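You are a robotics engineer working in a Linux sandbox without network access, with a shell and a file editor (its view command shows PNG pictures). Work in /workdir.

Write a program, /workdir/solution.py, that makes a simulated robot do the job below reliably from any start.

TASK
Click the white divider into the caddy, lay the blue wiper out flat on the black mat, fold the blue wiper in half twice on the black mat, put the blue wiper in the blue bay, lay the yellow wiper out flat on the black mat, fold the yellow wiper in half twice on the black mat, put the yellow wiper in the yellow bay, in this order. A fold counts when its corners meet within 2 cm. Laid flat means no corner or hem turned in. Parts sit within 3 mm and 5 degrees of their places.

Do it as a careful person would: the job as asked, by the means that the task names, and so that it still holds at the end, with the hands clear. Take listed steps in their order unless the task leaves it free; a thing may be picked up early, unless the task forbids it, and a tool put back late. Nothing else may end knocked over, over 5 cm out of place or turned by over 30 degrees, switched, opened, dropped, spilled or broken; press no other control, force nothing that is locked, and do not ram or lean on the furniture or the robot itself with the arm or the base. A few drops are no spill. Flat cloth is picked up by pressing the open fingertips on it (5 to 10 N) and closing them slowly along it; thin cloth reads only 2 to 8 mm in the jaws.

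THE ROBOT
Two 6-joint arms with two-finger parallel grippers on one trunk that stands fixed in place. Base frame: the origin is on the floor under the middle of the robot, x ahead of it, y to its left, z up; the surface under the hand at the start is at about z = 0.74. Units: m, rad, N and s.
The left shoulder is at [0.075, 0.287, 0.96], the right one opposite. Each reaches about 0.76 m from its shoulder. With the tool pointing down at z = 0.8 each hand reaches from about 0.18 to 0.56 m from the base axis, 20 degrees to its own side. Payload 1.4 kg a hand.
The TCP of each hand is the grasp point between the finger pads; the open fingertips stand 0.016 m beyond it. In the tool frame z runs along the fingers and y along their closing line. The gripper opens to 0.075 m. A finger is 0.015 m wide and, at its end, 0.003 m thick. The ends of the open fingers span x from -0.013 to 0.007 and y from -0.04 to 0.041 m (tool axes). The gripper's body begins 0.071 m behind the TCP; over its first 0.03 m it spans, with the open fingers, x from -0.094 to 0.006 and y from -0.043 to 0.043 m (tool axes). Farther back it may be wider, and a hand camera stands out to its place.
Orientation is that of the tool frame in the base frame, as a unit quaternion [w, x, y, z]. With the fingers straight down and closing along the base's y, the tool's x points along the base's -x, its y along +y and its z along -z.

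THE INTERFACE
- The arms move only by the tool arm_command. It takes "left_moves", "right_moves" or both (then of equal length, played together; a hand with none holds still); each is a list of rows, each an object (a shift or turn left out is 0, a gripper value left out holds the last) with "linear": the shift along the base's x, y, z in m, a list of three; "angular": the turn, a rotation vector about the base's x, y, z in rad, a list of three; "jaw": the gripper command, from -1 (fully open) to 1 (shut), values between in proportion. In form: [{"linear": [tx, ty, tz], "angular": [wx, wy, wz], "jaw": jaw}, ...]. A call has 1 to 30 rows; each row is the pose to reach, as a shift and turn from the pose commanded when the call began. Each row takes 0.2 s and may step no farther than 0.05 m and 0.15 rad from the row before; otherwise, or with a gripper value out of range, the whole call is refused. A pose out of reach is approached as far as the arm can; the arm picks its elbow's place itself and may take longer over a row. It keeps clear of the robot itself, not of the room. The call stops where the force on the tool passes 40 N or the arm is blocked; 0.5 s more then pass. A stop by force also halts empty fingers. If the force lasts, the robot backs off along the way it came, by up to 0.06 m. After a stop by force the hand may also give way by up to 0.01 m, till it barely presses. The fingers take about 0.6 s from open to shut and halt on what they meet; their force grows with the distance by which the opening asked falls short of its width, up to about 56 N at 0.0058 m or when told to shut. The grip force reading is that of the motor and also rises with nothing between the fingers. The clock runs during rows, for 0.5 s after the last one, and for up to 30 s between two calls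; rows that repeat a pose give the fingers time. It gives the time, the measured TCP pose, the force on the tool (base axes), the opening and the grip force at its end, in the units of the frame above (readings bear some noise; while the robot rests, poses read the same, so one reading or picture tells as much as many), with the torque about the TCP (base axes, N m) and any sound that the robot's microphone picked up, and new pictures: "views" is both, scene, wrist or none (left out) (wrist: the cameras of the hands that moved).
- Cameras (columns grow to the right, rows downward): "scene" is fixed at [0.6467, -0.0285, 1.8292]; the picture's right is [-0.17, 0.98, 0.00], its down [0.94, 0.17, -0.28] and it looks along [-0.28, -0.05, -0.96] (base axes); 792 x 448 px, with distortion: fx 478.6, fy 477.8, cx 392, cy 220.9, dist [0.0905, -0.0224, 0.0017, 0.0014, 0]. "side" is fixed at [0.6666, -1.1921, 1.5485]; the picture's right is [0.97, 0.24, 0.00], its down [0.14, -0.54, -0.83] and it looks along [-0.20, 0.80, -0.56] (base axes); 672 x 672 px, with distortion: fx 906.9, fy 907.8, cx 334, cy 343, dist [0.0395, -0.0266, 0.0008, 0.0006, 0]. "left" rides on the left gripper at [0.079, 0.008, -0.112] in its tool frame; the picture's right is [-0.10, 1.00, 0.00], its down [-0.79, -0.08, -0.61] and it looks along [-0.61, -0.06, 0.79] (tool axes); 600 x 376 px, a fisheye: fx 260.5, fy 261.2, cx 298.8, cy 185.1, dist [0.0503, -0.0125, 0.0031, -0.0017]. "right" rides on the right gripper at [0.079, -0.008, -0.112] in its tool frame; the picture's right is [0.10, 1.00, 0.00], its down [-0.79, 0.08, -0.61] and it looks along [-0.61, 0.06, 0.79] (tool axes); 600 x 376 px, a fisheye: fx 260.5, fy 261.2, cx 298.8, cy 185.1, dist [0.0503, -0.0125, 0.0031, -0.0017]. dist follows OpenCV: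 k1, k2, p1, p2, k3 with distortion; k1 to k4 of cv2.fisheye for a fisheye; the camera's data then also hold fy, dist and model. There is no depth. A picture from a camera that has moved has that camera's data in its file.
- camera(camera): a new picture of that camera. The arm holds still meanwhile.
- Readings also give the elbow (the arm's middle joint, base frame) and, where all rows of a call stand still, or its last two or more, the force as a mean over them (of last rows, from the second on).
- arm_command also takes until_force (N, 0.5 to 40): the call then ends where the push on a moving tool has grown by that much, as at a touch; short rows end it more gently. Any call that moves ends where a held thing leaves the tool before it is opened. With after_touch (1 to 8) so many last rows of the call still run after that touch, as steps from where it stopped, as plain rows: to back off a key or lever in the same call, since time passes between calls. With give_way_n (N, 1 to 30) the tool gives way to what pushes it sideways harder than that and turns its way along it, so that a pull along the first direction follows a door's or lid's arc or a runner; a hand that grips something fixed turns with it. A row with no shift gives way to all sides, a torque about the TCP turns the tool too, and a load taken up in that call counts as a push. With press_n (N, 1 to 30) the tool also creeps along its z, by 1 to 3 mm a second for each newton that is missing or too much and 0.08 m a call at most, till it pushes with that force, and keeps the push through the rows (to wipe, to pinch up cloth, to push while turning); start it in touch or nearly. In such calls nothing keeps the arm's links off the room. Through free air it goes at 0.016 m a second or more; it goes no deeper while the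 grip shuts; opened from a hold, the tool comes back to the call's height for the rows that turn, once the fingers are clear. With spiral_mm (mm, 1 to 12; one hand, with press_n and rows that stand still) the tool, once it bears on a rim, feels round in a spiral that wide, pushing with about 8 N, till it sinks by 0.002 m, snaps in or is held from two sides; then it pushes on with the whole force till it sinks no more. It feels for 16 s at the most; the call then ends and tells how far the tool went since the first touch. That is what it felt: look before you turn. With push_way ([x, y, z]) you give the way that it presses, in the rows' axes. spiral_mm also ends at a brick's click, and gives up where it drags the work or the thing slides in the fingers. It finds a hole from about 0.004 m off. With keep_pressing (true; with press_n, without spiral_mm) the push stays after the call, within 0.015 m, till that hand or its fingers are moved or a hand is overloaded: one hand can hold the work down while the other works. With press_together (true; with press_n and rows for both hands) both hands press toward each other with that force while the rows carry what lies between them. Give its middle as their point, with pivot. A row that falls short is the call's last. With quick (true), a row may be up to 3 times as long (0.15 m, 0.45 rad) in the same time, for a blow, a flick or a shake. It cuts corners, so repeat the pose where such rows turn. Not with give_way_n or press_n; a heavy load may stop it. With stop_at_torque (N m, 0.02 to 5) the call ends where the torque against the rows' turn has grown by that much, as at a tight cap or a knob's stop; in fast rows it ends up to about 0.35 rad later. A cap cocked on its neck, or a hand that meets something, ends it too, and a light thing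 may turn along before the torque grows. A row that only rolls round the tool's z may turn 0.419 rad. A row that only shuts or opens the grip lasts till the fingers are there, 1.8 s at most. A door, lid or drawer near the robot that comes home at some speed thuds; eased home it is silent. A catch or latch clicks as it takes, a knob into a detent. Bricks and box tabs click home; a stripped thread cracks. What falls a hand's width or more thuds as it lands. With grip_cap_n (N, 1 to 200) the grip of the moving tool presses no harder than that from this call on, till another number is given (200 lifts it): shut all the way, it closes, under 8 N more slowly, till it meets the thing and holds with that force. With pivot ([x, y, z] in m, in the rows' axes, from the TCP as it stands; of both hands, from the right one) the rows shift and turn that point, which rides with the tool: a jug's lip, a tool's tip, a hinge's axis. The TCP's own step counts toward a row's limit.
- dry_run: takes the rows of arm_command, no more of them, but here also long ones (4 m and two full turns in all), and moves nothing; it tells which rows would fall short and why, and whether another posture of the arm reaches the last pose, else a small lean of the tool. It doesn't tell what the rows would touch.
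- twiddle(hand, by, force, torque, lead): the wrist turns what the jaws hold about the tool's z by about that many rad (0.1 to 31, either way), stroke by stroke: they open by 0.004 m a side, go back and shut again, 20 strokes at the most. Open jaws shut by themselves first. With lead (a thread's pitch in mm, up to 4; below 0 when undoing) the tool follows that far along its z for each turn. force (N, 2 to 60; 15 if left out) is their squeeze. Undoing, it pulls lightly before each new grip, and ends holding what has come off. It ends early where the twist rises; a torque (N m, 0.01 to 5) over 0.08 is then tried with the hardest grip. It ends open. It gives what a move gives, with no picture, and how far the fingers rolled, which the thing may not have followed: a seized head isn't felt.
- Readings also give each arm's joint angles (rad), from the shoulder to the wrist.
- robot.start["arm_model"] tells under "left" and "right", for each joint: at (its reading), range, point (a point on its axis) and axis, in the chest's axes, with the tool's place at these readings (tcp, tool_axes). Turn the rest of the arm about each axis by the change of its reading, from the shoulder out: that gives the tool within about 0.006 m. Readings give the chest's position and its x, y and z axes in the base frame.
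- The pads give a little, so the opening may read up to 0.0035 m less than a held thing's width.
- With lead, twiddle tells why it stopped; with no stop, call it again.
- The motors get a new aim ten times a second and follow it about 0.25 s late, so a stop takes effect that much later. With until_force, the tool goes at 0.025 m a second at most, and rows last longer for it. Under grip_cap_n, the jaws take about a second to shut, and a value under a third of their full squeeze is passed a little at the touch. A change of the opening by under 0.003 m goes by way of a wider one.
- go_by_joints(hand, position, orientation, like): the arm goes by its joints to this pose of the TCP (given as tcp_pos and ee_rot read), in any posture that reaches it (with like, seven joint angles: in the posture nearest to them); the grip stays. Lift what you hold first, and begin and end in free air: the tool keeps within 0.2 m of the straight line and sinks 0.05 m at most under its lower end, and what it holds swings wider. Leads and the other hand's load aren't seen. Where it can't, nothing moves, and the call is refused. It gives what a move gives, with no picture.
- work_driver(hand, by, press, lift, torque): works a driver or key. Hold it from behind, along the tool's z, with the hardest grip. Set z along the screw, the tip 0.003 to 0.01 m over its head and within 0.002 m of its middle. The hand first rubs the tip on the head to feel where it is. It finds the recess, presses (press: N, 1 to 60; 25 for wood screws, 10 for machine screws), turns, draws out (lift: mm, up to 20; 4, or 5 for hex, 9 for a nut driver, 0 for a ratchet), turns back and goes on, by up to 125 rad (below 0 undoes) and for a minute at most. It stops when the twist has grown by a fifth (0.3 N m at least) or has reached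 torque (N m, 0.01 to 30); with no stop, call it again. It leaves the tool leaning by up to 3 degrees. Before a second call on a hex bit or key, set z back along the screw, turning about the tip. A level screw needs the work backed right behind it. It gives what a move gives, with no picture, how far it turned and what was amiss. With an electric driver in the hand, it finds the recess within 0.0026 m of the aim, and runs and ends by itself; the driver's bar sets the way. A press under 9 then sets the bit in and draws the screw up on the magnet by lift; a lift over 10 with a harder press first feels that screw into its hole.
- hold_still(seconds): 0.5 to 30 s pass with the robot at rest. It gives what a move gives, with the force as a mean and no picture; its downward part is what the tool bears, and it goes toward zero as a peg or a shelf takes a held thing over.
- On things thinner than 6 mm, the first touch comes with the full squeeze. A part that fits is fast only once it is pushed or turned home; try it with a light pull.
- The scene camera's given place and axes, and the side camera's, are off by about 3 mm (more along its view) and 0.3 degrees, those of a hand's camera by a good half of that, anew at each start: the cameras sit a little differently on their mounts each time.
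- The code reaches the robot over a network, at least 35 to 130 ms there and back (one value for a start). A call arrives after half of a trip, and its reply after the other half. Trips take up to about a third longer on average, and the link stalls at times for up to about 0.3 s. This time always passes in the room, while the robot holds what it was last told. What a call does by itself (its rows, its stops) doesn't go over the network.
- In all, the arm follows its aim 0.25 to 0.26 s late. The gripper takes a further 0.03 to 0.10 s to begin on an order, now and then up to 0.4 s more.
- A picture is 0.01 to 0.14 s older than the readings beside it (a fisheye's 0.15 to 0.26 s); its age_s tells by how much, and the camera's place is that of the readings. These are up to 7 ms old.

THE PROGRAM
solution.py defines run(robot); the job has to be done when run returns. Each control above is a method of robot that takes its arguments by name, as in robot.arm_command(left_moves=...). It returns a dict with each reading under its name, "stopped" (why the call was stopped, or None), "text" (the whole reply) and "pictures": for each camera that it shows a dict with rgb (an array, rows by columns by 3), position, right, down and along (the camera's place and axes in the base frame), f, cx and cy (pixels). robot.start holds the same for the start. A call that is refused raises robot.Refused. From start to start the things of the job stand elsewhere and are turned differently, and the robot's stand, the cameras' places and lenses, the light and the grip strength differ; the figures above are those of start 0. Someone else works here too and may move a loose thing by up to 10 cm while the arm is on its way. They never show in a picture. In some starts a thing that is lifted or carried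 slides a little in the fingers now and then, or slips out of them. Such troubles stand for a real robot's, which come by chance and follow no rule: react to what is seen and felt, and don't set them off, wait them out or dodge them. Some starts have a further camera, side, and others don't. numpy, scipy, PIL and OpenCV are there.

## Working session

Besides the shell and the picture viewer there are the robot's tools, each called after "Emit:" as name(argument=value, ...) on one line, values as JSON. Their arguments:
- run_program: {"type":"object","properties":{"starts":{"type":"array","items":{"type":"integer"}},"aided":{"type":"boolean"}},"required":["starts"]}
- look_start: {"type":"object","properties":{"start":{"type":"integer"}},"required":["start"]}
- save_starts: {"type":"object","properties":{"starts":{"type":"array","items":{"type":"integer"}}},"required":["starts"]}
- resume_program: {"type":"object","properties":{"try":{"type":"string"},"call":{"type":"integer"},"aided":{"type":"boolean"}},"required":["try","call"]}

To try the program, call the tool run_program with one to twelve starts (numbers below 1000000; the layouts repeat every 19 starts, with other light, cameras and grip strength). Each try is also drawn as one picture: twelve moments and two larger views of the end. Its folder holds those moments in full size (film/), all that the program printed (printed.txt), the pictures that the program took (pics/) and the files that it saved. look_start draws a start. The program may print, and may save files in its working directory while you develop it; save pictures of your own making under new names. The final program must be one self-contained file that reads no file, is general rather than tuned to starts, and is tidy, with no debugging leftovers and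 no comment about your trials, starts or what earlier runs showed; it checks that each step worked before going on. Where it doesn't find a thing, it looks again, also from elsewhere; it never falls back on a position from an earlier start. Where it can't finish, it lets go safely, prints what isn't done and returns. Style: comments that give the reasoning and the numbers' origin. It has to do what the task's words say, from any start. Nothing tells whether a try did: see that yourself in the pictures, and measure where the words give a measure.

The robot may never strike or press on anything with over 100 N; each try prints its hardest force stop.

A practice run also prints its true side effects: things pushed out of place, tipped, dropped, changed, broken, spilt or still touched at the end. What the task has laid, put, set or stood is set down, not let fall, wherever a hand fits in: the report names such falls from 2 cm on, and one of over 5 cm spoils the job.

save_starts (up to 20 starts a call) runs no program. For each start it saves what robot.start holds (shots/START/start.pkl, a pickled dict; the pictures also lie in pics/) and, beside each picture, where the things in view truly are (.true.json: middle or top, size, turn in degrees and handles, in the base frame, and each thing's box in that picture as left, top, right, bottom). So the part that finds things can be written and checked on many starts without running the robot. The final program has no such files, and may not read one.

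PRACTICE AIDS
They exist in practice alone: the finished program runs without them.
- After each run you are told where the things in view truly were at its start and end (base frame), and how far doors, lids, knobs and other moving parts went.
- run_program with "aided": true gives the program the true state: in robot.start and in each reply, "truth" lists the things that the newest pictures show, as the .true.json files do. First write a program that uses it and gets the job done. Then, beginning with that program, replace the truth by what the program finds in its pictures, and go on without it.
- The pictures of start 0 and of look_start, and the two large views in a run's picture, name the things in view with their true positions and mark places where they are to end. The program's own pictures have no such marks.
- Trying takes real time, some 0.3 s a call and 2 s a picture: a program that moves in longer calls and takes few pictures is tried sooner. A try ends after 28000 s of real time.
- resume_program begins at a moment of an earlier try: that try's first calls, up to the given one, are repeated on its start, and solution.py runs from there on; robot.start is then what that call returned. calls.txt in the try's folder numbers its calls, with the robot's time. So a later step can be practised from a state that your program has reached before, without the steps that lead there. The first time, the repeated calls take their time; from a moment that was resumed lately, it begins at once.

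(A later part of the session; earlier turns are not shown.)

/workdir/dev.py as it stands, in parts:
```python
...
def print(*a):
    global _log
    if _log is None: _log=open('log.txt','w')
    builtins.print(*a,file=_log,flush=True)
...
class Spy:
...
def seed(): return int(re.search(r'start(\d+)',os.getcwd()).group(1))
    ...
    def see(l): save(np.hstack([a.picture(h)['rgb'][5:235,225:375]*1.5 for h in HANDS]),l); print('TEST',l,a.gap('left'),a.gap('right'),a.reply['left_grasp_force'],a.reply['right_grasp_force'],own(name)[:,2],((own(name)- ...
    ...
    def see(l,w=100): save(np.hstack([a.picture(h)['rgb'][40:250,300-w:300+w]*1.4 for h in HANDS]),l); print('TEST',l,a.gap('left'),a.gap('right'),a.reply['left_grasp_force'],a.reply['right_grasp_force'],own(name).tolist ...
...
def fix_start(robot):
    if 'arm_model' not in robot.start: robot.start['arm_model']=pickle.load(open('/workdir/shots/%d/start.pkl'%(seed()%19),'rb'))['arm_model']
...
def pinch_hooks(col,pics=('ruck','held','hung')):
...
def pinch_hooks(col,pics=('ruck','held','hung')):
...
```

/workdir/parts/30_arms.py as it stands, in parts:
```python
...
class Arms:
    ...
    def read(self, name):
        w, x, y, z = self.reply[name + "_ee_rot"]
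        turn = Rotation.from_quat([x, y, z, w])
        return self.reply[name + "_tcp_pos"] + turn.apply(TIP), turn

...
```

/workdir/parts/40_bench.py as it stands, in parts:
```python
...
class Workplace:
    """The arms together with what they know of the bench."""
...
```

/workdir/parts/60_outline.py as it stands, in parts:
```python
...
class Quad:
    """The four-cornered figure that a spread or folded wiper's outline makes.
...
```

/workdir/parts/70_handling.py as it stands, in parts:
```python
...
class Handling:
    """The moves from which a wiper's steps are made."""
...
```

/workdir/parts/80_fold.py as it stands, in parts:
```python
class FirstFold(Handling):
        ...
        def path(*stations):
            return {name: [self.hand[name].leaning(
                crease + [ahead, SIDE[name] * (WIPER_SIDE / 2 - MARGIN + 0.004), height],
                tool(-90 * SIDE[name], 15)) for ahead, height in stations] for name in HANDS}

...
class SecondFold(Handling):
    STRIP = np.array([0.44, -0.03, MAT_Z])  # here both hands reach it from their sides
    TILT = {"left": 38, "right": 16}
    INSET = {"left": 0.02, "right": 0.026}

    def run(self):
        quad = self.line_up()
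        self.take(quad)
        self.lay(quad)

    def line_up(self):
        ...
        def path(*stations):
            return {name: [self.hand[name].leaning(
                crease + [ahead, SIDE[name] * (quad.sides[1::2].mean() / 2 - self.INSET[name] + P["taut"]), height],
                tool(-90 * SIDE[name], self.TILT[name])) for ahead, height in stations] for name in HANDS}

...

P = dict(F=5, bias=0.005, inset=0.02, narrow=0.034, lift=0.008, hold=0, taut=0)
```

```bash
cd /workdir; sed -n 1,140p dev.py; grep -n "^def \|^class " dev.py; sed -n '/^def d_tow/,/^def [a-z_]*(/p' dev.py; sed -n '/^def pinch_hooks/,$p' dev.py | head -80
```

```text
"""Development layer: loads the parts, logs to log.txt, keeps the truth."""
import glob, time, os, re, builtins, pickle, traceback
for _f in sorted(glob.glob('/workdir/parts/*.py')): exec(compile(open(_f).read(),_f,'exec'))
A=np.array
np.set_printoptions(suppress=True,linewidth=200,precision=4)
_log=None
def print(*a):
    global _log
    if _log is None: _log=open('log.txt','w')
    builtins.print(*a,file=_log,flush=True)
TRUTH={}
class Spy:
    def __init__(s,robot): s.r=robot; s.start=robot.start; s.Refused=robot.Refused; s.n=0; s.t=robot.start.get('t',0); s.keep(robot.start)
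    def keep(s,r):
        for x in r.get('truth',[]): TRUTH[x['name']]=x
    def __getattr__(s,name):
        def f(**kw):
            t0=time.time(); r=getattr(s.r,name)(**kw); s.n+=1; s.keep(r)
            if name=='arm_command':
                who='/'.join(x.name for x in traceback.extract_stack()[:-1] if x.name not in('play','g','<module>','_run_code','_run_module_as_main','run','move'))[-26:]
                o=''
                for h in HANDS:
                    if h+'_moves' in kw: o+=' | %s %s F%s gap %.1f g%.0f'%(h[0],r[h+'_tcp_pos'],r.get(h+'_mean force',r[h+'_force']),r[h+'_finger_gap']*1e3,r[h+'_grasp_force'])
                print('#%d %s t%.0f(+%.1f)'%(s.n,who,r['t'],r['t']-s.t)+o); s.t=r['t']
                for l in r['text'].split('\n'):
                    if not l.startswith(('t:','left_','right_','chest','left joints','right joints','stops so far')): print('      >>',l[:170])
            return r
        return f
_learn=Hand.learn
def learn(s,tip,turn,e,sp):
    g=s.error(tip,turn); _learn(s,tip,turn,e,sp); n=s.error(tip,turn)
    print('   look',s.name[0],np.degrees(n[:3]).round(1),(n[3:]*1e3).round(1),'change',np.degrees(n[:3]-g[:3]).round(1),((n-g)[3:]*1e3).round(1),'sd %.1f'%(np.sqrt(np.diag(sp)[3:].max())*1e3))
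Hand.learn=learn
def guard(f):
    def g(robot):
        try: f(Spy(robot))
        except Exception: print(traceback.format_exc()); builtins.print('EXC')
    return g
def seed(): return int(re.search(r'start(\d+)',os.getcwd()).group(1))
def own(name): return A(TRUTH[name+' wiper']['own_corners'])
def show(n):
    t=TRUTH.get(n+' wiper')
    if t: print('   TRUTH',n,t['own_corners'],t['lies_open'],t['top_z'])
_n=[0]
def save(im,label=''):
    im=np.ascontiguousarray(np.clip(im,0,255).astype(np.uint8)); cv2.putText(im,label,(4,im.shape[0]-6),0,0.45,(255,255,255),1)
    _n[0]+=1; cv2.imwrite('s%03d.png'%_n[0],im[:,:,::-1]); print('SNAP',_n[0],label)
def snap(c,name,label='',mid=None,r=(0.27,0.3),res=0.0016):
    m=A(TRUTH['black mat']['top'] if mid is None else mid)
    v=TopView(c,m[:2]-r,m[:2]+r,0.744,res); im=np.clip(v.rgb,0,255).astype(np.uint8)
    for i,p in enumerate(own(name)):
        q=tuple(np.round(v.cell(p)).astype(int)); cv2.circle(im,q,2,(255,0,0),-1); cv2.putText(im,str(i),q,0,0.45,(255,255,255),1)
    save(im,label); show(name)
def tipview(c,label=''): save(cv2.resize(c['rgb'][60:240,190:410],None,fx=1.5,fy=1.5,interpolation=cv2.INTER_CUBIC),label)
def true_arms(robot):
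    if 'arm_model' not in robot.start: robot.start['arm_model']=pickle.load(open('/workdir/shots/%d/start.pkl'%(seed()%19),'rb'))['arm_model']
    a=Arms(robot)
    if 'black mat' not in TRUTH: a.picture('scene')
    m=A(TRUTH['black mat']['top']); k=at(TRUTH['wiper caddy']['centre'],0.744)
    a.landmarks=lambda eye:np.vstack([edge_points(rectangle(m,.43,.4,0),False,0,0.008),edge_points(rectangle(m+[.107,-.024,-.003],.714,1.192,0),True,0,0.015)]+[edge_points(rectangle(k+[s*.095,0,0],.151,.152,0),True,1,0.005) for s in(1,-1)])
    return a,m
def d_park(a,names=HANDS):
    a.move({n:(A([0.18,0.53*SIDE[n],0.93]),tool(45*SIDE[n])) for n in names},speed=0.2,views='scene'); a.settle(names); return a.picture('scene')
def d_mask(f,name):
    v=(f[...,2]-f[...,0])/(f[...,2]+f[...,0]+20); return v>0.25 if name=='blue' else v<-0.38
def d_inward(c,name,p,r=0.03):
    v=TopView(c,p[:2]-r,p[:2]+r,p[2],0.001); d=v.points[d_mask(v.rgb,name)]-p; return heading(d[norm(d,axis=1)<r].mean(0))
def d_spot(p,diag,yaw,gap,m=0.01):
    y=toward(yaw+90); return A(p)+sum(e*(m+gap/2*abs(y@e)) for e in(toward(diag+45),toward(diag-45)))
def d_yaw(a,h,pts,cands):
    def cost(y):
        c=0
        for p,turn in pts:
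            t=a.hand[h].least_tilt(p,y+turn); c+=1000 if t is None else t+0.1*abs(wrap(y+turn-a.hand[h].bearing(p)))
        return c
    return min(cands,key=cost)
def d_line(a,h,p,q,y0,y1,n=5,t0=0,t1=0): return [a.hand[h].pose(mix(p,q,k/n),mix(y0,y1,k/n),mix(t0,t1,k/n)) for k in range(1,n+1)]
def d_pinch(a,G,gap,F=7,n=3,pics=False,hover=0.07):
    """G: hand -> (tip on the surface, yaw[, tilt])"""
    P={h:a.hand[h].pose(*g) for h,g in G.items()}
    a.move({h:a.hand[h].pose(p+hover*UP,*yaw_and_tilt(R)) for h,(p,R) in P.items()},gap=gap,rest=1,views='wrist'); a.settle(P); [a.look(h) for h in P]
    a.move({h:[(p+.015*UP,R),(p+.002*UP,R)] for h,(p,R) in P.items()},speed=0.06)
    a.stay(P,[None]*5,press_n=F,views='wrist' if pics else None)
    if pics: [tipview(a.picture(h),'press %d'%(gap*1e3)) for h in P]
    a.stay(P,list(np.linspace(gap,0,n+1)[1:]),press_n=F,views='wrist' if pics else None)
    if pics: [tipview(a.picture(h),'shut %.1f'%(a.gap(h)*1e3)) for h in P]
def must(ok):
    if not ok: raise Trouble('short')
def d_down(a,P,gap,F,hover=0.07):
    must(a.move({h:a.hand[h].pose(p+hover*UP,*yaw_and_tilt(R)) for h,(p,R) in P.items()},gap=gap,rest=1,views='wrist')); a.settle(P); [a.look(h) for h in P]
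    for h in P: P[h]=a.hand[h].pose(P[h][0],*yaw_and_tilt(P[h][1]))
    must(a.move({h:[(p+.015*UP,R),(p+.002*UP,R)] for h,(p,R) in P.items()},speed=0.06))
    a.stay(P,[None]*4,press_n=F)
def d_slide(a,G,F=3,gap=0.01):
    """G: hand -> (point, yaw, shift)"""
    P={h:a.hand[h].pose(at(g[0],0.744),g[1]) for h,g in G.items()}
    d_down(a,P,gap,F)
    a.move({h:(a.where(h)[0]+G[h][2],a.where(h)[1]) for h in G},speed=0.04,press_n=F); a.rise(G,0.07)
def d_shut(a,names,gap,F=7,shift=None,n=4):
    if shift is None: a.stay(names,[gap/2,0,0],press_n=F)
    else: a.play({h:[(a.commanded[h][0]+shift[h]*min(k/n,1),a.commanded[h][1],gap*max(1-k/n,0)) for k in range(1,n+3)] for h in names},press_n=F)
def d_fold1(a,name,yaw0,gap,mg=0.014,tilt=36,H=0.8,zend=0.008,over=0.0):
    C=own(name); C=C[np.argsort([heading(p-C.mean(0)) for p in C])] # near-right, far-right, far-left, near-left
    u=unit(at(C[1]+C[2]-C[0]-C[3],0)); v=np.cross(UP,u); mid=at(C.mean(0),0.744); P={}; sh={}; inner={}
    for h,i in(('left',2),('right',1)):
        s=SIDE[h]; yaw=heading(u)-yaw0*s; p=at(d_spot(C[i],heading(-u-s*v),yaw,gap,mg),0.744); P[h]=a.hand[h].pose(p,yaw)
        y=toward(yaw+90); y=y*np.sign(y@(-u-1.01*s*v)); sh[h]=y*gap/2; inner[h]=p+sh[h]
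    d_down(a,P,gap,7); d_shut(a,HANDS,gap,shift={h:sh[h]*0.6 for h in HANDS}); print('TEST gaps',a.gap('left'),a.gap('right'))
    W={h:[] for h in HANDS}
    for h in HANDS:
        d=(inner[h]-mid)@u; base=inner[h]-d*u+SIDE[h]*v*0.006; y,t=yaw_and_tilt(P[h][1])
        for k in range(1,9):
            th=np.pi*k/8; W[h].append(a.hand[h].pose(base+u*(d*np.cos(th)-over*k/8)+UP*(H*d*np.sin(th)+zend*k/8),y,mix(t,tilt,k/8)))
    must(a.move({h:W[h][:4] for h in W},speed=0.1,views='wrist')); [save(a.picture(h)['rgb'][:260,100:500]) for h in HANDS]
    must(a.move({h:W[h][4:] for h in W},speed=0.1,rest=1,views='both')); [tipview(a.picture(h)) for h in HANDS]; sideview(a,name)
    return u,v,{h:W[h][-1] for h in W}
def sideview(a,name,r=130):
    c=a.picture('side'); u,v=project(c,own(name).mean(0)).astype(int); save(cv2.resize(c['rgb'][max(v-r,0):v+r//2,max(u-r,0):u+r],None,fx=1.5,fy=1.5)); show(name)
def d_frame(name):
    C=own(name); C=C[np.argsort([heading(p-C.mean(0)) for p in C])]
    u=unit(at(C[1]+C[2]-C[0]-C[3],0)); return C,u,np.cross(UP,u),at(C.mean(0),0.744)
def d_laydown(a,E,way,L,name,pics=True,clear=0.02,drag=0.02,zend=0.004):
    """E: hand -> end pose on the surface"""
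    def seq(*ws): return {h:[a.hand[h].pose(p-way*s+UP*z,*yaw_and_tilt(R)) for s,z in ws] for h,(p,R) in E.items()}
    must(a.move(seq((L+drag,L+clear)),speed=0.08,rest=4,views='wrist' if pics else None))
    if pics: [save(a.picture(h)['rgb'][:260,150:450]) for h in E]; sideview(a,name)
    must(a.move(seq((L+drag-0.02,L-0.01),(drag,0.012),(0,zend)),speed=0.07,views='wrist' if pics else None))
    if pics: [save(a.picture(h)['rgb'][:260,100:500]) for h in E]; show(name)
def spread(name,l=''):
    C=own(name); print('TEST',l,'spread %.0f'%(max(norm((p-q)[:2]) for p in C for q in C)*1e3),((C-C[0])*1e3).round().astype(int).tolist(),'top',TRUTH[name+' wiper']['top_z'])
def d_fold2(a,name,back=0.07,gap=0.07,F=8,hold=0.008,way=-1,zend=0.006,h='right',tilt=0,roll=0,drag=0.02):
    C=own(name); C=C[np.argsort(C[:,1])]; r,l=C[:2].mean(0),C[2:].mean(0); v=unit(at(l-r,0)); u=np.cross(v,UP); C=own(name)
    sg=np.sign(((l+r)/2-A(TRUTH[name+' wiper']['centre']))@u)
    p=at((l+r)/2-sg*u*back,0.746); P={h:a.hand[h].pose(p,heading(u),tilt)}
    d_down(a,P,gap,F); a.stay(P,[gap*2/3,gap/3,hold,hold],press_n=F,views='wrist'); save(a.picture(h)['rgb'][:260,150:450],'%g %g %.1f'%(back,F,a.gap(h)*1e3))
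    print('TEST',back,gap,F,'gap',a.gap(h),a.reply[h+'_grasp_force'],'moved',((own(name)-C)@v*1e3).round())
    L=0.1425-gap/2+0.005; a.rise(P,L+0.025,speed=0.08)
    e=p+way*v*0.05; d_laydown(a,{h:(e,P[h][1])},way*v,L,name,clear=0.025,zend=zend,drag=drag); spread(name,'laid')
    return e,u,v,P[h][1]
def d_strip(name):
7:def print(*a):
12:class Spy:
30:def learn(s,tip,turn,e,sp):
34:def guard(f):
39:def seed(): return int(re.search(r'start(\d+)',os.getcwd()).group(1))
40:def own(name): return A(TRUTH[name+' wiper']['own_corners'])
41:def show(n):
45:def save(im,label=''):
48:def snap(c,name,label='',mid=None,r=(0.27,0.3),res=0.0016):
54:def tipview(c,label=''): save(cv2.resize(c['rgb'][60:240,190:410],None,fx=1.5,fy=1.5,interpolation=cv2.INTER_CUBIC),label)
55:def true_arms(robot):
62:def d_park(a,names=HANDS):
64:def d_mask(f,name):
66:def d_inward(c,name,p,r=0.03):
68:def d_spot(p,diag,yaw,gap,m=0.01):
70:def d_yaw(a,h,pts,cands):
77:def d_line(a,h,p,q,y0,y1,n=5,t0=0,t1=0): return [a.hand[h].pose(mix(p,q,k/n),mix(y0,y1,k/n),mix(t0,t1,k/n)) for k in range(1,n+1)]
78:def d_pinch(a,G,gap,F=7,n=3,pics=False,hover=0.07):
87:def must(ok):
89:def d_down(a,P,gap,F,hover=0.07):
94:def d_slide(a,G,F=3,gap=0.01):
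99:def d_shut(a,names,gap,F=7,shift=None,n=4):
102:def d_fold1(a,name,yaw0,gap,mg=0.014,tilt=36,H=0.8,zend=0.008,over=0.0):
117:def sideview(a,name,r=130):
119:def d_frame(name):
122:def d_laydown(a,E,way,L,name,pics=True,clear=0.02,drag=0.02,zend=0.004):
129:def spread(name,l=''):
131:def d_fold2(a,name,back=0.07,gap=0.07,F=8,hold=0.008,way=-1,zend=0.006,h='right',tilt=0,roll=0,drag=0.02):
140:def d_strip(name):
145:def pairs(name,l=''):
147:def d_turn(a,name,to,ang,F=3):
154:def d_fold2b(a,name,gap=0.05,hold=0.007,F=8,mg=0.014,tilt=26,way=-1,taut=0.004,zend=0.006,drag=0.02):
164:def d_lay2(a,E,way,L,roll=0,drag=0.02,zend=0.006,clear=0.03,zdrag=0.014):
169:def d_foldE(a,name,gap=0.04,hold=0.004,F=12,mg=0.016,me=0.014,tilt=22,taut=0.002,roll=0,x0=0.36):
185:def runno(): return int(re.search(r'(\d+)_start',os.getcwd()).group(1))
186:def d_foldA(a,name,gap=0.072,hold=0.004,holdc=0.003,F=12,mg=0.024,tilt=28,taut=0.0,off=0.0,sg=1,n=3,x0=0.41,free=True):
200:def d_plough(a,h,pin,out,gap,F=14,roll=2,hold=0.002,n=5,share=0.9,yaw=None,more=0,tilt=0):
210:def lean(R,to,deg): return Rotation.from_rotvec(np.cross(UP,toward(to))*np.radians(deg))*R  # the wrist goes toward the heading
211:def d_held(a,h,name,l=''):
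213:def d_foldC(a,name,lw=180,bite=0.024,out=0.014,mg=0.015,xfree=0.53,zrel=0.018,tl=45,t2=(30,18),flip=0,hold=0.002,over=0.012,F=14):
229:def tdiv(l=''):
231:def fix_start(robot):
233:def keep(c,label):
235:def sideat(a,p,r=110,k=1.5,l=''):
237:def d_tow(a,name,bay,pin,yaw,zc=0.812,tilt=0):
249:def DEBUG(what,s,*a):
253:def see(s):
269:def _pressed(s,G): _pp.update({h:s.arms.picture(h) for h in G})
270:def _scooped(s,G):
276:def ov(s): LAST[0]=_ov(s); return LAST[0]
279:def sides(col,l=''):
282:def fold_hooks(col):
290:def d_ruck(f,quad,F=5,wide=0.072,L=55,deep=0.018,bias=0.0,way=-1,roll=0,pics=True,taut=0.002,up=0.017):
317:def page_hooks(col,pics=('in','held','down')):
327:def over_hooks(col,pics=('held','down','open')):
342:def pinch_hooks(col,pics=('ruck','held','hung')):
358:def order(col,way):
363:def d_single(f,h='right',way=(0,-1,0),inset=0.035,bite=0.036,hold=0.002,F=12,pitch=45,over=0.004,zend=0.012,pics=True,slack=0.0,iron=0):
394:class Strip:
408:def d_regrip(f,inset,bite=0.03,tl=26,tr=40,over=0.0,deep=0.024,zend=0.014):
428:def pinch_hooks(col,pics=('ruck','held','hung')):
def d_tow(a,name,bay,pin,yaw,zc=0.812,tilt=0):
    h='right'; W=[(at(pin,0.76),tool(yaw,tilt))]; tail=pin-toward(yaw-90)*0.08; p=pin.copy(); stage=at(bay,0)+[0,0.17,0]
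    while p[1]>bay[1]+0.13:
        p=p+unit([np.clip((bay[0]-p[0])*12,-1,1),-1,0])*0.02; d=unit(at(p-tail,0)); tail=p-d*0.08
        W.append((at(p,np.interp(p[1]-bay[1],[0.13,0.2],[zc,0.76])),tool(wrap(heading(d)+90),tilt)))
    for k in range(2):
        if a.move({h:W},speed=0.07,views='wrist'): break
    spread(name,'at wall'); sideat(a,p)
    R=tool(0,tilt); a.move({h:(at(bay,zc)+[0,0.03,0],R)},speed=0.06,views='wrist'); a.look(h); spread(name,'over'); sideat(a,bay+[0,0.05,0])
    a.move({h:[(at(bay,0.78)+[0,-0.03,0],R),(at(bay,0.757)+[0,-0.055,0],R)]},speed=0.05,views='wrist'); spread(name,'down'); sideat(a,bay)
    a.play({h:[(a.commanded[h][0],a.commanded[h][1],g) for g in(0.02,0.03,0.04,0.04)]}); spread(name,'open')
    a.rise([h],0.08,speed=0.06,views='wrist'); spread(name,'free'); save(a.picture(h)['rgb'][:260,100:500]); sideat(a,bay); show(name)
def DEBUG(what,s,*a):
    if what in HOOK: HOOK[what](s,*a)
HOOK={}
_see=Handling.see
def see(s):
def pinch_hooks(col,pics=('ruck','held','hung')):
    O=[np.arange(4),0]
    def pic(s,l):
        c=s.arms.picture('right')
        if l in pics: save(c['rgb'][20:280,200:400]*1.4 if l in('hung','down') else cv2.resize(c['rgb'][70:240,235:365]*1.4,None,fx=1.5,fy=1.5),l)
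    G=lambda s:' '.join('%.1f/%.0f'%(s.arms.gap(h)*1e3,s.arms.squeeze(h)) for h in HANDS)
    def strip(s):
        C=own(col); far=np.argsort(-C[:,0]); lo=far[:2][np.argmin(C[far[:2],2])]; up=far[:2].sum()-lo
        nb=lambda i,j:[k for k in((i+1)%4,(i-1)%4) if k!=j][0]
        O[0]=A([lo,up,nb(up,lo),nb(lo,up)]); D=O[1]=C[O[0]]; print('TEST upper-lower far',((D[1]-D[0])*1e3).round(),'near',((D[2]-D[3])*1e3).round())
    def mv(s,l): pic(s,l); print('TEST',l,G(s),'moved',((own(col)[O[0]]-O[1])[:,:2]*1e3).round().astype(int).tolist())
    def stack(l):
        C=own(col)[O[0]]; print('TEST',l,'spread %.0f'%(max(norm(p-q) for p in C for q in C)*1e3),((C-C[0])*1e3).round().astype(int).tolist()[1:],'top',TRUTH[col+' wiper']['top_z'])
    HOOK.update(strip=strip,ruck=lambda s:mv(s,'ruck'),held=lambda s:mv(s,'held'),hung=lambda s:(pic(s,'hung'),stack('hung '+G(s))),down=lambda s:(pic(s,'down'),stack('down')))
    return stack

def order(col,way):
    """corner indices: lower-far, upper-far, upper-held, lower-held; way: rough direction of the fold"""
    C=own(col); far=np.argsort(-C@way); lo=far[:2][np.argmin(C[far[:2],2])]; up=far[:2].sum()-lo
    nb=lambda i,j:[k for k in((i+1)%4,(i-1)%4) if k!=j][0]
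    return A([lo,up,nb(up,lo),nb(lo,up)])
def d_single(f,h='right',way=(0,-1,0),inset=0.035,bite=0.036,hold=0.002,F=12,pitch=45,over=0.004,zend=0.012,pics=True,slack=0.0,iron=0):
    a=f.arms; col=f.colour; H=f.hand[h]; quad=Quad(_see(f)); e=f.bench.mat-TRUTH['black mat']['top']; O=order(col,A(way)); C=own(col)[O]+e
    N=at(C[2:].mean(0),MAT_Z); u=unit(at(C[:2].mean(0)-N,0)); v=np.cross(UP,u); v*=np.sign((quad.middle-N)@v); B=A([u,v,UP]).T; mm=lambda x:(x@B*1e3).round().astype(int).tolist()
    print('TEST upper-lower far',mm(C[1]-C[0]),'held',mm(C[2]-C[3]))
    def stack(l):
        D=own(col)[O]+e; print('TEST',l,'%.1f/%.0f'%(a.gap(h)*1e3,a.squeeze(h)),'spread %.0f'%(max(norm(p-q) for p in D for q in D)*1e3),mm(D-D[0])[1:],'moved',mm(D[0]-C[0])[:2],'top',TRUTH[col+' wiper']['top_z'])
    def rel(l): print('TEST',l,'%.1f/%.0f'%(a.gap(h)*1e3,a.squeeze(h)),mm(own(col)[O][2:]+e-a.where(h)[0]))
    def pic(l,wide=False):
        c=a.picture(h)
        if pics: save(c['rgb'][0:300,100:500]*1.3 if wide else cv2.resize(c['rgb'][80:250,215:385]*1.4,None,fx=1.5,fy=1.5),l)
    end=N+u*min((C[2:]-N)@u); pin=end+u*bite+v*inset+PLY*UP; yaw=min((heading(u)+90,heading(u)-90),key=lambda y:abs(wrap(y-H.bearing(pin)))); yaw=wrap(yaw)
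    tilt=H.least_tilt(pin-u*0.03,yaw); print('TEST yaw',round(yaw),'tilt',tilt,pin)
    g=Scoop(pin,heading(-u),yaw,tilt,bite); f.tighten=lambda n:None
    f.scoop({h:g},hold,F); pic('held'); rel('held')
    r=WIPER_SIDE/2-bite-slack
    def P(far,th,lift=0.0,ah=0.0): return H.leaning(far+v*inset-u*(WIPER_SIDE/2+r*np.cos(np.radians(th))-ah)+UP*(r*np.sin(np.radians(th))+lift),lean(tool(yaw),heading(u),pitch*max(th-90,0)/90))
    far=at(C[:2].mean(0),MAT_Z)
    f.carry({h:[P(far,th) for th in(12,35,60,90)]},speed=0.07,views='wrist'); a.settle([h]); c=a.look(h)
    rel('half'); far=at((own(col)[O]+e)[:2].mean(0),MAT_Z)
    f.carry({h:[P(far,120,0.003,over/3),P(far,150,0.006,over),P(far,170,0.008,over+slack),P(far,180,zend,over+slack)]},speed=0.06,views='wrist'); pic('down',True); stack('down')
    p,R=a.commanded[h]; y=R.apply([0,1,0]); y*=np.sign(y@u)
    a.play({h:[(p+(-y*0.5+u*0.5)*gp,R,gp) for gp in(0.012,0.024,0.036,0.036)]},views='wrist'); pic('open'); stack('open')
    def low(l):
        k=at(own(col).mean(0)+e,MAT_Z); a.move({h:(k-v*0.01-u*0.03+UP*0.035,tool(yaw,30))},gap=0.075,views='wrist'); a.settle([h]); c=a.look(h); x,y=project(c,k-u*0.05).astype(int)
        save(cv2.resize(c['rgb'][max(y-90,0):y+30,x-140:x+140]*1.3,None,fx=2,fy=2),l); stack(l)
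    a.rise([h],0.04); low('off')
    if iron:
        k=at(own(col)[O[0]]+e,MAT_Z)+v*0.025; R=tool(yaw,H.least_tilt(k,yaw) or 0)
        a.move({h:[(k-u*0.05+UP*0.04,R),(k-u*0.05+UP*0.018,R),(k-u*0.012+UP*0.016,R)]},gap=0.0,speed=0.06); a.stay([h],[None]*8,press_n=iron); stack('pressed'); a.rise([h],0.04); low('ironed')
    q=Quad(f.see()); stack('end'); print('TEST quad',(q.sides*1e3).round())

class Strip:
    """truth-based helper for strip experiments"""
    def __init__(s,f,way=(1,0,0)):
        s.f=f; s.a=f.arms; s.col=f.colour; s.quad=Quad(_see(f)); s.e=f.bench.mat-TRUTH['black mat']['top']; s.O=order(s.col,A(way)); s.C=C=s.now()
        N=at(C[2:].mean(0),MAT_Z); s.u=u=unit(at(C[:2].mean(0)-N,0)); v=np.cross(UP,u); s.v=v*np.sign((s.quad.middle-N)@v); s.B=A([u,s.v,UP]).T; s.N=N+u*min((C[2:]-N)@u)
        print('TEST upper-lower far',s.mm(C[1]-C[0]),'held',s.mm(C[2]-C[3]))
    def now(s): return own(s.col)[s.O]+s.e
    def mm(s,x): return (x@s.B*1e3).round().astype(int).tolist()
    def G(s): return ' '.join('%.1f/%.0f'%(s.a.gap(h)*1e3,s.a.squeeze(h)) for h in HANDS)
    def stack(s,l):
        D=s.now(); print('TEST',l,s.G(),'spread %.0f'%(max(norm(p-q) for p in D for q in D)*1e3),s.mm(D-D[0])[1:],'moved',s.mm(D[0]-s.C[0])[:2],'top',TRUTH[s.col+' wiper']['top_z'])
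    def rel(s,l,h): print('TEST',l,s.G(),s.mm(s.now()[2:]-s.a.where(h)[0]))
    def pic(s,l,h='right',wide=True,c=None):
        c=c or s.a.picture(h); save(c['rgb'][0:300,120:480]*1.3 if wide else cv2.resize(c['rgb'][80:250,215:385]*1.4,None,fx=1.5,fy=1.5),l)
def d_regrip(f,inset,bite=0.03,tl=26,tr=40,over=0.0,deep=0.024,zend=0.014):
    S=Strip(f); a=f.arms; u,v=S.u,S.v; an=heading(u); L,R=f.hand['left'],f.hand['right']; W=0.141; half=WIPER_SIDE/2
    f.scoop({'left':Scoop(S.N+u*bite+v*(W-inset)+PLY*UP,an+180,an-90,tl,bite)},0,10); S.pic('held','left'); S.rel('held','left')
    far=at(S.C[:2].mean(0),MAT_Z)-u*0.07; TL=tool(an-90,tl); TR=tool(an+90,tr)
    a.rise(['left'],0.02,speed=0.06)
    f.carry({'left':[L.leaning(far+v*(W-inset)-u*b+UP*z,TL) for b,z in((half+0.05,0.13),(half,half-bite+0.015))]},speed=0.07)
    p=far-u*half+UP*(half-bite)
    a.travel({'right':R.leaning(p-v*0.06+UP*0.03-u*0.05,tool(an+45,tr))},gap=0.07,views='wrist'); S.pic('look',c=a.look('right')); S.rel('up','left')
    k=S.now()[2:].mean(0); g=k+v*0.026-UP*deep; g=g+u*((p-g)@u)*0.5
    must(a.move({'right':[R.leaning(g-v*0.05+UP*0.02,TR),R.leaning(g,TR)]},speed=0.08,views='wrist')); S.pic('in'); S.rel('in','right')
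    a.stay(['right'],[0.04,0.02,0,0],views='wrist'); S.pic('shut'); S.rel('shut','right')
    d=norm(S.now()[2:].mean(0)-a.where('right')[0])/2**0.5
    def path(far,*st): return {'left':[L.leaning(far+v*(W-inset)+u*(x-bite+0.004)+UP*z,TL) for x,z in st],'right':[R.leaning(far+v*cy+u*(x-cz)+UP*z,TR) for x,z in st]}
    cy=cz=d
```

```bash
cd /workdir; sed -n 246,281p dev.py; sed -n 428,443p dev.py; cat parts/20_landmarks.py | head -60; cat mock.py | head -70
python3 - <<'E'
import re
s=open('/workdir/parts/80_fold.py').read()
s=s.replace('TILT = {"left": 38, "right": 16}','TILT = {"left": 29, "right": 29}').replace('P = dict(F=5, bias=0.005, inset=0.02, narrow=0.034, lift=0.008, hold=0, taut=0)','P = dict(F=5, bias=0.005, wide=0.074, narrow=0.022, lift=0.015, hold=0, taut=0)')
open('/workdir/parts/80_fold.py','w').write(s)
E
cat > solution.py <<'E'
import sys; sys.path.insert(0,'/workdir')
from dev import *
import dev
@guard
def run(robot):
    fix_start(robot); w=Workplace(robot); col='blue' if seed()<57 else 'yellow'
    stack=pinch_hooks(col); Handling.see=dev._see
    f=SecondFold(w,col); f.run(); q=Quad(dev.see(f)); stack('end'); print('TEST quad',(q.sides*1e3).round())
E
```

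```text
    a.move({h:[(at(bay,0.78)+[0,-0.03,0],R),(at(bay,0.757)+[0,-0.055,0],R)]},speed=0.05,views='wrist'); spread(name,'down'); sideat(a,bay)
    a.play({h:[(a.commanded[h][0],a.commanded[h][1],g) for g in(0.02,0.03,0.04,0.04)]}); spread(name,'open')
    a.rise([h],0.08,speed=0.06,views='wrist'); spread(name,'free'); save(a.picture(h)['rgb'][:260,100:500]); sideat(a,bay); show(name)
def DEBUG(what,s,*a):
    if what in HOOK: HOOK[what](s,*a)
HOOK={}
_see=Handling.see
def see(s):
    o=_see(s); m=s.bench.mat+[0,0.15*(o.middle[1]>s.bench.mat[1]+0.2),0]; v=TopView(LAST[0],m-[.26,.23,0],m+[.26,.29,0],o.view.z,.001); im=np.clip(v.rgb,0,255).astype(np.uint8); I=lambda p:tuple(np.round(v.cell(p)).astype(int))
    if s.colour+' wiper' in TRUTH:
        e=s.bench.mat-TRUTH['black mat']['top']
        for i,p in enumerate(own(s.colour)+e): cv2.circle(im,I(p),3,(255,0,0),-1); cv2.putText(im,str(i),I(p),0,0.7,(255,255,255),2)
    H=o.hems()
    if H: cv2.line(im,I(H[0][1].tip),I(H[0][2].tip),(0,255,0),1)
    x,y=I(s.bench.mat+[0,0.15*(o.middle[1]>s.bench.mat[1]+0.2),0]); t=TRUTH.get(s.colour+' wiper',{})
    save(cv2.resize(im,(300,300),interpolation=cv2.INTER_AREA),'%.2f/%s d%.1f'%(o.share,t.get('lies_open'),H[0][0] if H else 99)); show(s.colour)
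    pickle.dump((o.points,o.share,dict(TRUTH),s.colour,s.bench.mat),open('o%03d.pkl'%_n[0],'wb'))
    return o
Handling.see=see
HSKEW=lambda: 0 if seed()%4<2 else 90
SKEW=lambda first: 0 if seed()%4<2 else (45 if first else -45)

_pp={}
def _pressed(s,G): _pp.update({h:s.arms.picture(h) for h in G})
def _scooped(s,G):
    for h in G:
        if s.arms.gap(h)<0.0008 or s.arms.squeeze(h)<1.5: save(np.hstack([c['rgb'][70:230,230:370] for c in(_pp[h],s.arms.picture(h))]),'%s %d %d'%(h,G[h].yaw,G[h].tilt))
HOOK.update(pressed=_pressed,scooped=_scooped)

LAST=[None]; _ov=Workplace.overview
def ov(s): LAST[0]=_ov(s); return LAST[0]
Workplace.overview=ov

def sides(col,l=''):
    C=own(col); print('TEST',l,'sides',(norm((C-np.roll(C,-1,0))[:,:2],axis=1)*1e3).round(),'diag',(norm((C[:2]-C[2:])[:,:2],axis=1)*1e3).round(),'z',((C[:,2]-.744)*1e3).round(),C.mean(0)[:2].round(3),TRUTH[col+' wiper']['lies_open'],TRUTH[col+' wiper']['top_z'])

def pinch_hooks(col,pics=('ruck','held','hung')):
    O=[np.arange(4),0]; L=['',[]]
    def pic(c,l):
        if l in pics: save(c['rgb'][20:280,200:400]*1.4 if l in('hung','down') else cv2.resize(c['rgb'][70:240,235:365]*1.4,None,fx=1.5,fy=1.5),l)
    G=lambda s:' '.join('%.1f/%.0f'%(s.arms.gap(h)*1e3,s.arms.squeeze(h)) for h in HANDS)
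    def strip(s):
        O[0]=order(col,A([1,0,0])); D=O[1]=own(col)[O[0]]; print('TEST upper-lower far',((D[1]-D[0])*1e3).round(),'near',((D[2]-D[3])*1e3).round())
    def off(s,c,h,al):
        if h=='right': pic(c,L[0])
        L[1].append('%s %.1f (len %.0f z %.0f x %.0f)'%(h[0],-(al.min()+al.max())*500,np.ptp(al)*1e3,(c['hand'][0][2]-MAT_Z)*1e3,c['hand'][0][0]*1e3))
        if h=='right': print('TEST off',L[0],*L[1]); L[1]=[]
    def mv(s,q,l): L[0]=l; [s.off_middle(h,q.angle) for h in HANDS]; print('TEST',l,G(s),'moved',((own(col)[O[0]]-O[1])[:,:2]*1e3).round().astype(int).tolist()); L[0]=''
    def stack(l):
        C=own(col)[O[0]]; print('TEST',l,'spread %.0f'%(max(norm(p-q) for p in C for q in C)*1e3),((C-C[0])*1e3).round().astype(int).tolist()[1:],'top',TRUTH[col+' wiper']['top_z'])
    HOOK.update(strip=strip,off=off,ruck=lambda s,q:mv(s,q,'ruck'),held=lambda s,q:mv(s,q,'held'),hung=lambda s:(pic(s.arms.picture('right'),'hung'),stack('hung '+G(s))))
    return stack
# ----------------------------------------------------------------------------------------------
# Straight edges as landmarks. The hand is truly some degrees and millimetres from where it is
# read, so its camera is located by the borders of the mat, the table top and the bay labels.
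# ----------------------------------------------------------------------------------------------

GREEN_EDGE, LABEL_EDGE = 0, 1  # what lies on an edge's bright side


def greenish(rgb, in_glare=0.02):
    """Where the table top shows. Ratios of channels stay the same in shade, but pale in glare."""
    log = np.log(rgb + 6)
    green = log[..., 1] - (log[..., 0] + log[..., 2]) / 2  # table about 0.2, grey things 0
    least = np.interp(rgb[..., 1], [130, 200], [0.08, in_glare])
    return (green > least) & (np.abs(log[..., 0] - log[..., 2] + 0.08) < 0.42)


def coloured(rgb):
    """Where something is strongly blue or yellow."""
    return np.abs(np.log((rgb[..., 0] + 6) / (rgb[..., 2] + 6))) > 0.55


def edge_points(polygon, bright_inside, kind, step):
    """Rows of (point, direction to the bright side, kind) round an anticlockwise polygon."""
    rows = []
    for a, b in zip(polygon, np.roll(polygon, -1, axis=0)):
        along = unit(b - a)
        bright = np.cross(UP, along) * (1 if bright_inside else -1)
        rows += [[*(a + along * s), *bright, kind]
                 for s in np.arange(step, norm(b - a) - step / 2, step)]
    return np.array(rows)


def edge_layers(cam):
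    """Brightness, is table green, is strongly coloured, is not hidden."""
    rgb = cv2.GaussianBlur(cam["rgb"].astype(np.float32), (0, 0), 0.7)
    soft = cv2.GaussianBlur(rgb, (0, 0), 1.0)
    return np.dstack([rgb.max(-1), greenish(soft), coloured(soft), cam["clear"]])


def match_edges(cam, layers, edges, reach):
    """Seek each edge point up to reach pixels across its edge: indices, pixels, normals."""
    points, bright = edges[:, :3], edges[:, 3:6]
    pixel = project(cam, points)
    along = project(cam, points + 0.001 * np.cross(bright, UP)) - pixel
    normal = along[:, ::-1] * [-1, 1] / (norm(along, axis=1)[:, None] + 1e-12)
    per_mm = ((project(cam, points + 0.001 * bright) - pixel) * normal).sum(1)
    normal *= np.sign(per_mm)[:, None]
    shown = ((pixel > 3) & (pixel < np.array(layers.shape[1::-1]) - 4)).all(1)
    ahead = (points - cam["position"]) @ cam["along"] > 0.02
    index = np.flatnonzero(shown & ahead & (np.abs(per_mm) > 0.1))
    if not len(index):
        return index, pixel[index], normal[index]
    steps = np.arange(-reach - 4, reach + 4.01, 0.5)
    line = sample(layers, pixel[index, None] + steps[:, None] * normal[index, None])
    k = 7  # the two sides are read 3.5 pixels from the edge, outside the lens's blur
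    steps, here, light, dark = steps[k:-k], line[:, k:-k], line[:, 2 * k:], line[:, :-2 * k]
    slope = line[:, k + 1:1 - k, 0] - line[:, k - 1:-1 - k, 0]
    good = (light[..., 3] > 0.99) & (dark[..., 3] > 0.99) & (dark[..., 1:3] < 0.5).all(-1)
    good &= light[..., 0] + 4 > 1.2 * (dark[..., 0] + 4)
    label = (light[..., 2] > 0.5) | (light[..., 0] > 200)  # coloured, or bleached by glare
"""Offline smoke test: python3 mock.py [case index] [start number]; the world never changes."""
import sys,os,pickle,importlib.util,numpy as np,cv2,glob
from scipy.spatial.transform import Rotation as Ro
sys.path.insert(0,'/workdir'); import dev; from dev import *; from builtins import print
k=int(sys.argv[1]) if len(sys.argv)>1 else 0
s,c,T,b=pickle.load(open('/workdir/tmp/cases.pkl','rb'))[k]; s=int(s)
nxt=max(int(os.path.basename(d)[:3]) for d in glob.glob('/workdir/runs/[0-9]*'))+1
d='/workdir/tmp/%03d_start%d'%(nxt,s); os.system('rm -rf /workdir/tmp/*_start*'); os.makedirs(d); os.chdir(d)
st=pickle.load(open('/workdir/shots/%d/start.pkl'%(s%19),'rb'))
if len(sys.argv)>2: # draw a blue rectangle: x,y,length,width,angle
    x,y,l,w,an=map(float,sys.argv[2].split(',')); im=c['rgb'].copy(); im[morph(d_mask(im,'blue'),cv2.MORPH_DILATE,2)&(np.arange(im.shape[1])>400)]=(140,170,150)
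    R=rectangle(A([x,y,.745]),l,w,an); cv2.fillConvexPoly(im,(project(c,R)*16).astype(np.int32),(50,100,170),shift=4); c=dict(c,rgb=im); T['blue wiper']['own_corners']=R.tolist()
class Mock:
    Refused=RuntimeError
    def __init__(m): m.start=dict(st,truth=list(T.values())); m.r=dict(st); m.n=0
    def pic(m,n):
        if n not in HANDS: return dict(c) if n=='scene' else dict(st['pictures'].get(n,c))
        def pose(r): w,x,y,z=r[n+'_ee_rot']; return A(r[n+'_tcp_pos']),Ro.from_quat([x,y,z,w])
        c0=st['pictures'][n]; (p0,R0),(p,R)=pose(st),pose(m.r); D=R*R0.inv(); o=dict(c0,position=p+D.apply(c0['position']-p0),**{a:D.apply(c0[a]) for a in('right','down','along')})
        v,u=np.mgrid[:376,:600]; x=(u-o['cx'])/o['f']; y=(v-o['cy'])/o['fy']; r=np.hypot(x,y)+1e-9; t=np.linspace(0,1.5,99); K=o['dist']; th=np.interp(r,t*(1+K[0]*t**2+K[1]*t**4+K[2]*t**6+K[3]*t**8),t)
        ray=(np.sin(th)*x/r)[...,None]*o['right']+(np.sin(th)*y/r)[...,None]*o['down']+np.cos(th)[...,None]*o['along']
        o['rgb']=sample(c['rgb'],project(c,o['position']+ray*((0.743-o['position'][2])/np.minimum(ray[...,2],-0.05))[...,None])); return o
    def out(m,P): m.n+=1; assert m.n<int(os.environ.get('N',70)),'ENOUGH'; return dict(m.r,pictures={n:m.pic(n) for n in P},stopped=None,text='',truth=list(T.values()))
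    def camera(m,camera): return m.out([camera])
    def arm_command(m,views=None,**kw):
        H=[h for h in HANDS if h+'_moves' in kw]; assert len({len(kw[h+'_moves']) for h in H})==1
        for h in H:
            M=kw[h+'_moves']; assert len(M)<=30; l=np.zeros(3); Q=Ro.identity()
            for r in M:
                S=Ro.from_rotvec(r['angular']); assert norm(r['linear']-l)<=0.05 and (S*Q.inv()).magnitude()<=0.15,'step'; l=A(r['linear']); Q=S
                if 'jaw' in r: m.r[h+'_finger_gap']=max((1-r['jaw'])*0.0375,0.002); m.r[h+'_grasp_force']=10*(r['jaw']>0.7)
            w,x,y,z=m.r[h+'_ee_rot']; x,y,z,w=(Q*Ro.from_quat([x,y,z,w])).as_quat(); m.r[h+'_ee_rot']=[w,x,y,z]; m.r[h+'_tcp_pos']=(m.r[h+'_tcp_pos']+l).round(4).tolist()
        return m.out((H if views in('wrist','both') else [])+(['scene'] if views in('scene','both') else []))
sp=importlib.util.spec_from_file_location('sol','/workdir/solution.py'); mod=importlib.util.module_from_spec(sp); sp.loader.exec_module(mod); t0=time.time(); mod.run(Mock())
os.system("grep -E 'TEST|Error|line ' log.txt | grep -v still | cut -c1-150 | tail -%s"%os.environ.get('T',8)); print('mock done %.0fs'%(time.time()-t0))
```

Emit:
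resume_program(try="089_start2", call=85, aided=true)

```text
start 2: the program ran to its end; ended at 306 s after 21 calls; force stops 0; side effects: none; picture: runs/142_start2/film.png
truly, at the start (base frame, m): white divider middle [0.424, -0.333, 0.771], turned 2.0 degrees; blue wiper middle [0.321, 0.248, 0.762], its own corners [[0.276, 0.338, 0.741], [0.282, 0.236, 0.741], [0.331, 0.142, 0.741], [0.39, 0.315, 0.743]], 30% lying open; black mat top [0.47, -0.09, 0.743], turned -90.0 degrees; blue bay top [0.356, -0.46, 0.744], turned -90.0 degrees; yellow wiper middle [0.576, 0.195, 0.758], its own corners [[0.566, 0.26, 0.741], [0.625, 0.181, 0.741], [0.621, 0.081, 0.744], [0.458, 0.233, 0.741]], 33% lying open; yellow bay top [0.544, -0.46, 0.744], turned -90.0 degrees; wiper caddy middle [0.45, -0.46, 0.758], turned -90.0 degrees
truly, at the end (base frame, m): white divider middle [0.424, -0.333, 0.771], turned 2.0 degrees; blue wiper middle [0.402, -0.033, 0.748], its own corners [[0.481, -0.081, 0.746], [0.473, -0.105, 0.748], [0.463, -0.112, 0.744], [0.471, -0.088, 0.749]], 27% lying open; black mat top [0.47, -0.09, 0.743], turned -90.0 degrees; blue bay top [0.356, -0.46, 0.744], turned -90.0 degrees; yellow wiper middle [0.576, 0.195, 0.758], its own corners [[0.566, 0.26, 0.741], [0.625, 0.181, 0.741], [0.621, 0.081, 0.744], [0.458, 0.233, 0.741]], 33% lying open; yellow bay top [0.544, -0.46, 0.744], turned -90.0 degrees; wiper caddy middle [0.45, -0.46, 0.758], turned -90.0 degrees; folded blue t-shirt middle [0.452, 0.801, 0.769], turned -89.0 degrees
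```

Emit:
resume_program(try="090_start42", call=52, aided=true)

```text
start 42: the program ran to its end; ended at 206 s after 17 calls; force stops 0; side effects: none; picture: runs/143_start42/film.png
truly, at the start (base frame, m): white divider middle [0.428, -0.382, 0.771], turned -3.0 degrees; blue wiper middle [0.319, 0.212, 0.76], its own corners [[0.259, 0.302, 0.741], [0.279, 0.21, 0.741], [0.308, 0.121, 0.741], [0.396, 0.278, 0.743]], 29% lying open; black mat top [0.47, -0.14, 0.743], turned -90.0 degrees; blue bay top [0.356, -0.51, 0.744], turned -90.0 degrees; yellow wiper middle [0.588, 0.162, 0.758], its own corners [[0.612, 0.222, 0.743], [0.636, 0.136, 0.741], [0.6, 0.046, 0.745], [0.488, 0.24, 0.741]], 32% lying open; yellow bay top [0.544, -0.51, 0.744], turned -90.0 degrees; wiper caddy middle [0.45, -0.51, 0.758], turned -90.0 degrees
truly, at the end (base frame, m): white divider middle [0.428, -0.382, 0.771], turned -3.0 degrees; blue wiper middle [0.402, -0.049, 0.749], its own corners [[0.476, -0.111, 0.747], [0.474, -0.108, 0.744], [0.468, -0.112, 0.744], [0.46, -0.111, 0.749]], 24% lying open; black mat top [0.47, -0.14, 0.743], turned -90.0 degrees; blue bay top [0.356, -0.51, 0.744], turned -90.0 degrees; yellow wiper middle [0.588, 0.162, 0.758], its own corners [[0.612, 0.222, 0.743], [0.636, 0.136, 0.741], [0.6, 0.046, 0.745], [0.488, 0.24, 0.741]], 32% lying open; yellow bay top [0.544, -0.51, 0.744], turned -90.0 degrees; wiper caddy middle [0.45, -0.51, 0.758], turned -90.0 degrees; folded blue t-shirt middle [0.452, 0.751, 0.769], turned -89.0 degrees; folded blue t-shirt middle [0.46, 0.742, 0.749], turned -91.0 degrees
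```

Emit:
resume_program(try="091_start63", call=59, aided=true)

```text
start 63: the program ran to its end; ended at 229 s after 19 calls; force stops 0; side effects: none; picture: runs/144_start63/film.png
truly, at the start (base frame, m): white divider middle [0.374, -0.18, 0.771], turned 0.0 degrees; blue wiper middle [0.258, 0.406, 0.758], its own corners [[0.194, 0.498, 0.741], [0.236, 0.398, 0.741], [0.264, 0.302, 0.741], [0.332, 0.482, 0.743]], 32% lying open; black mat top [0.42, 0.06, 0.743], turned -90.0 degrees; blue bay top [0.306, -0.31, 0.744], turned -90.0 degrees; yellow wiper middle [0.522, 0.423, 0.757], its own corners [[0.493, 0.494, 0.741], [0.582, 0.436, 0.741], [0.597, 0.344, 0.741], [0.404, 0.427, 0.741]], 34% lying open; yellow bay top [0.494, -0.31, 0.744], turned -90.0 degrees; wiper caddy middle [0.4, -0.31, 0.758], turned -90.0 degrees
truly, at the end (base frame, m): white divider middle [0.374, -0.18, 0.771], turned 0.0 degrees; blue wiper middle [0.258, 0.406, 0.758], its own corners [[0.194, 0.498, 0.741], [0.236, 0.398, 0.741], [0.264, 0.302, 0.741], [0.333, 0.481, 0.743]], 32% lying open; black mat top [0.42, 0.06, 0.743], turned -90.0 degrees; blue bay top [0.306, -0.31, 0.744], turned -90.0 degrees; yellow wiper middle [0.403, 0.005, 0.748], its own corners [[0.468, -0.067, 0.755], [0.458, -0.063, 0.749], [0.49, -0.037, 0.752], [0.468, -0.064, 0.752]], 27% lying open; yellow bay top [0.494, -0.31, 0.744], turned -90.0 degrees; wiper caddy middle [0.4, -0.31, 0.758], turned -90.0 degrees
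```

```bash
/workdir/lg 142 144 220
```

```text
21:15:40
== 142_start2 106 306.3 s
strip [289. 144. 277. 143.] [12. 17. 15. 14.] 4 -1 [0.0132 0.0013 0.0025]
upper-lower far [-6. -3.  1.] near [-4. -1.  5.]
off  l 0.6 (len 296 z 6 x 458) r 8.0 (len 297 z 7 x 457)
off  l 3.0 (len 297 z 6 x 460) r 4.0 (len 297 z 7 x 453)
off  l 5.5 (len 296 z 6 x 462) r 5.3 (len 297 z 7 x 454)
off ruck l 8.2 (len 244 z 6 x 465) r 3.8 (len 245 z 7 x 456)
ruck 22.1/0 21.6/1 moved [[-23, -3], [-25, -2], [28, 0], [25, 1]]
off held l 13.3 (len 234 z 14 x 465) r 0.6 (len 242 z 17 x 454)
held 3.4/55 3.7/55 moved [[-22, 4], [-25, 4], [30, -2], [27, -1]]
hung 3.4/55 3.7/55 spread 38 [[3, -8, 18], [-12, -35, 10], [1, -27, 4]] top 0.913
end spread 36 [[-10, -7, 3], [-18, -31, -2], [-8, -24, 2]] top 0.77
quad [154. 171. 143. 135.]
== 143_start42 69 206.2 s
strip [297. 143. 286. 142.] [19. 13. 15. 15.] 7 -1 [ 0.0046 -0.0086  0.0025]
upper-lower far [-11.   1.   2.] near [-5. -1. -1.]
off  l 5.2 (len 310 z 8 x 452) r 5.6 (len 311 z 6 x 451)
off ruck l 8.3 (len 268 z 8 x 455) r 4.8 (len 253 z 6 x 453)
ruck 22.2/0 21.8/0 moved [[-20, 0], [-25, 1], [30, -3], [29, -3]]
off held l 11.4 (len 245 z 16 x 451) r 5.5 (len 236 z 16 x 452)
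held 4.3/56 4.0/58 moved [[-25, 7], [-32, 7], [38, -4], [32, -3]]
hung 4.3/56 4.0/58 spread 31 [[2, 6, 24], [-12, 7, -1], [-13, 9, -3]] top 0.92
end spread 16 [[-16, 0, 2], [-8, -1, -3], [-2, 3, -3]] top 0.771
quad [149. 146. 128. 142.]
== 144_start63 78 229.4 s
strip [286. 142. 283. 140.] [18. 15. 17. 15.] 2 -2 [ 0.0056 -0.0117  0.0025]
upper-lower far [ 2. -4.  3.] near [5. 0. 2.]
off  l 6.1 (len 290 z 10 x 453) r 12.2 (len 314 z 7 x 450)
off  l 5.1 (len 289 z 10 x 452) r 5.2 (len 313 z 7 x 443)
off ruck l 5.6 (len 242 z 10 x 454) r -0.4 (len 262 z 7 x 446)
ruck 21.6/0 20.7/2 moved [[-16, 3], [-17, 4], [29, 1], [24, 3]]
off held l 2.9 (len 236 z 20 x 452) r 3.6 (len 246 z 16 x 444)
held 3.2/56 2.9/56 moved [[-28, -5], [-30, -5], [27, 4], [20, 8]]
hung 3.2/56 2.9/56 spread 51 [[8, -9, 4], [-27, -1, 3], [-14, 24, -28]] top 0.912
end spread 41 [[0, -3, 3], [-10, 1, -3], [22, 27, 0]] top 0.764
quad [156. 148. 134. 139.]
```

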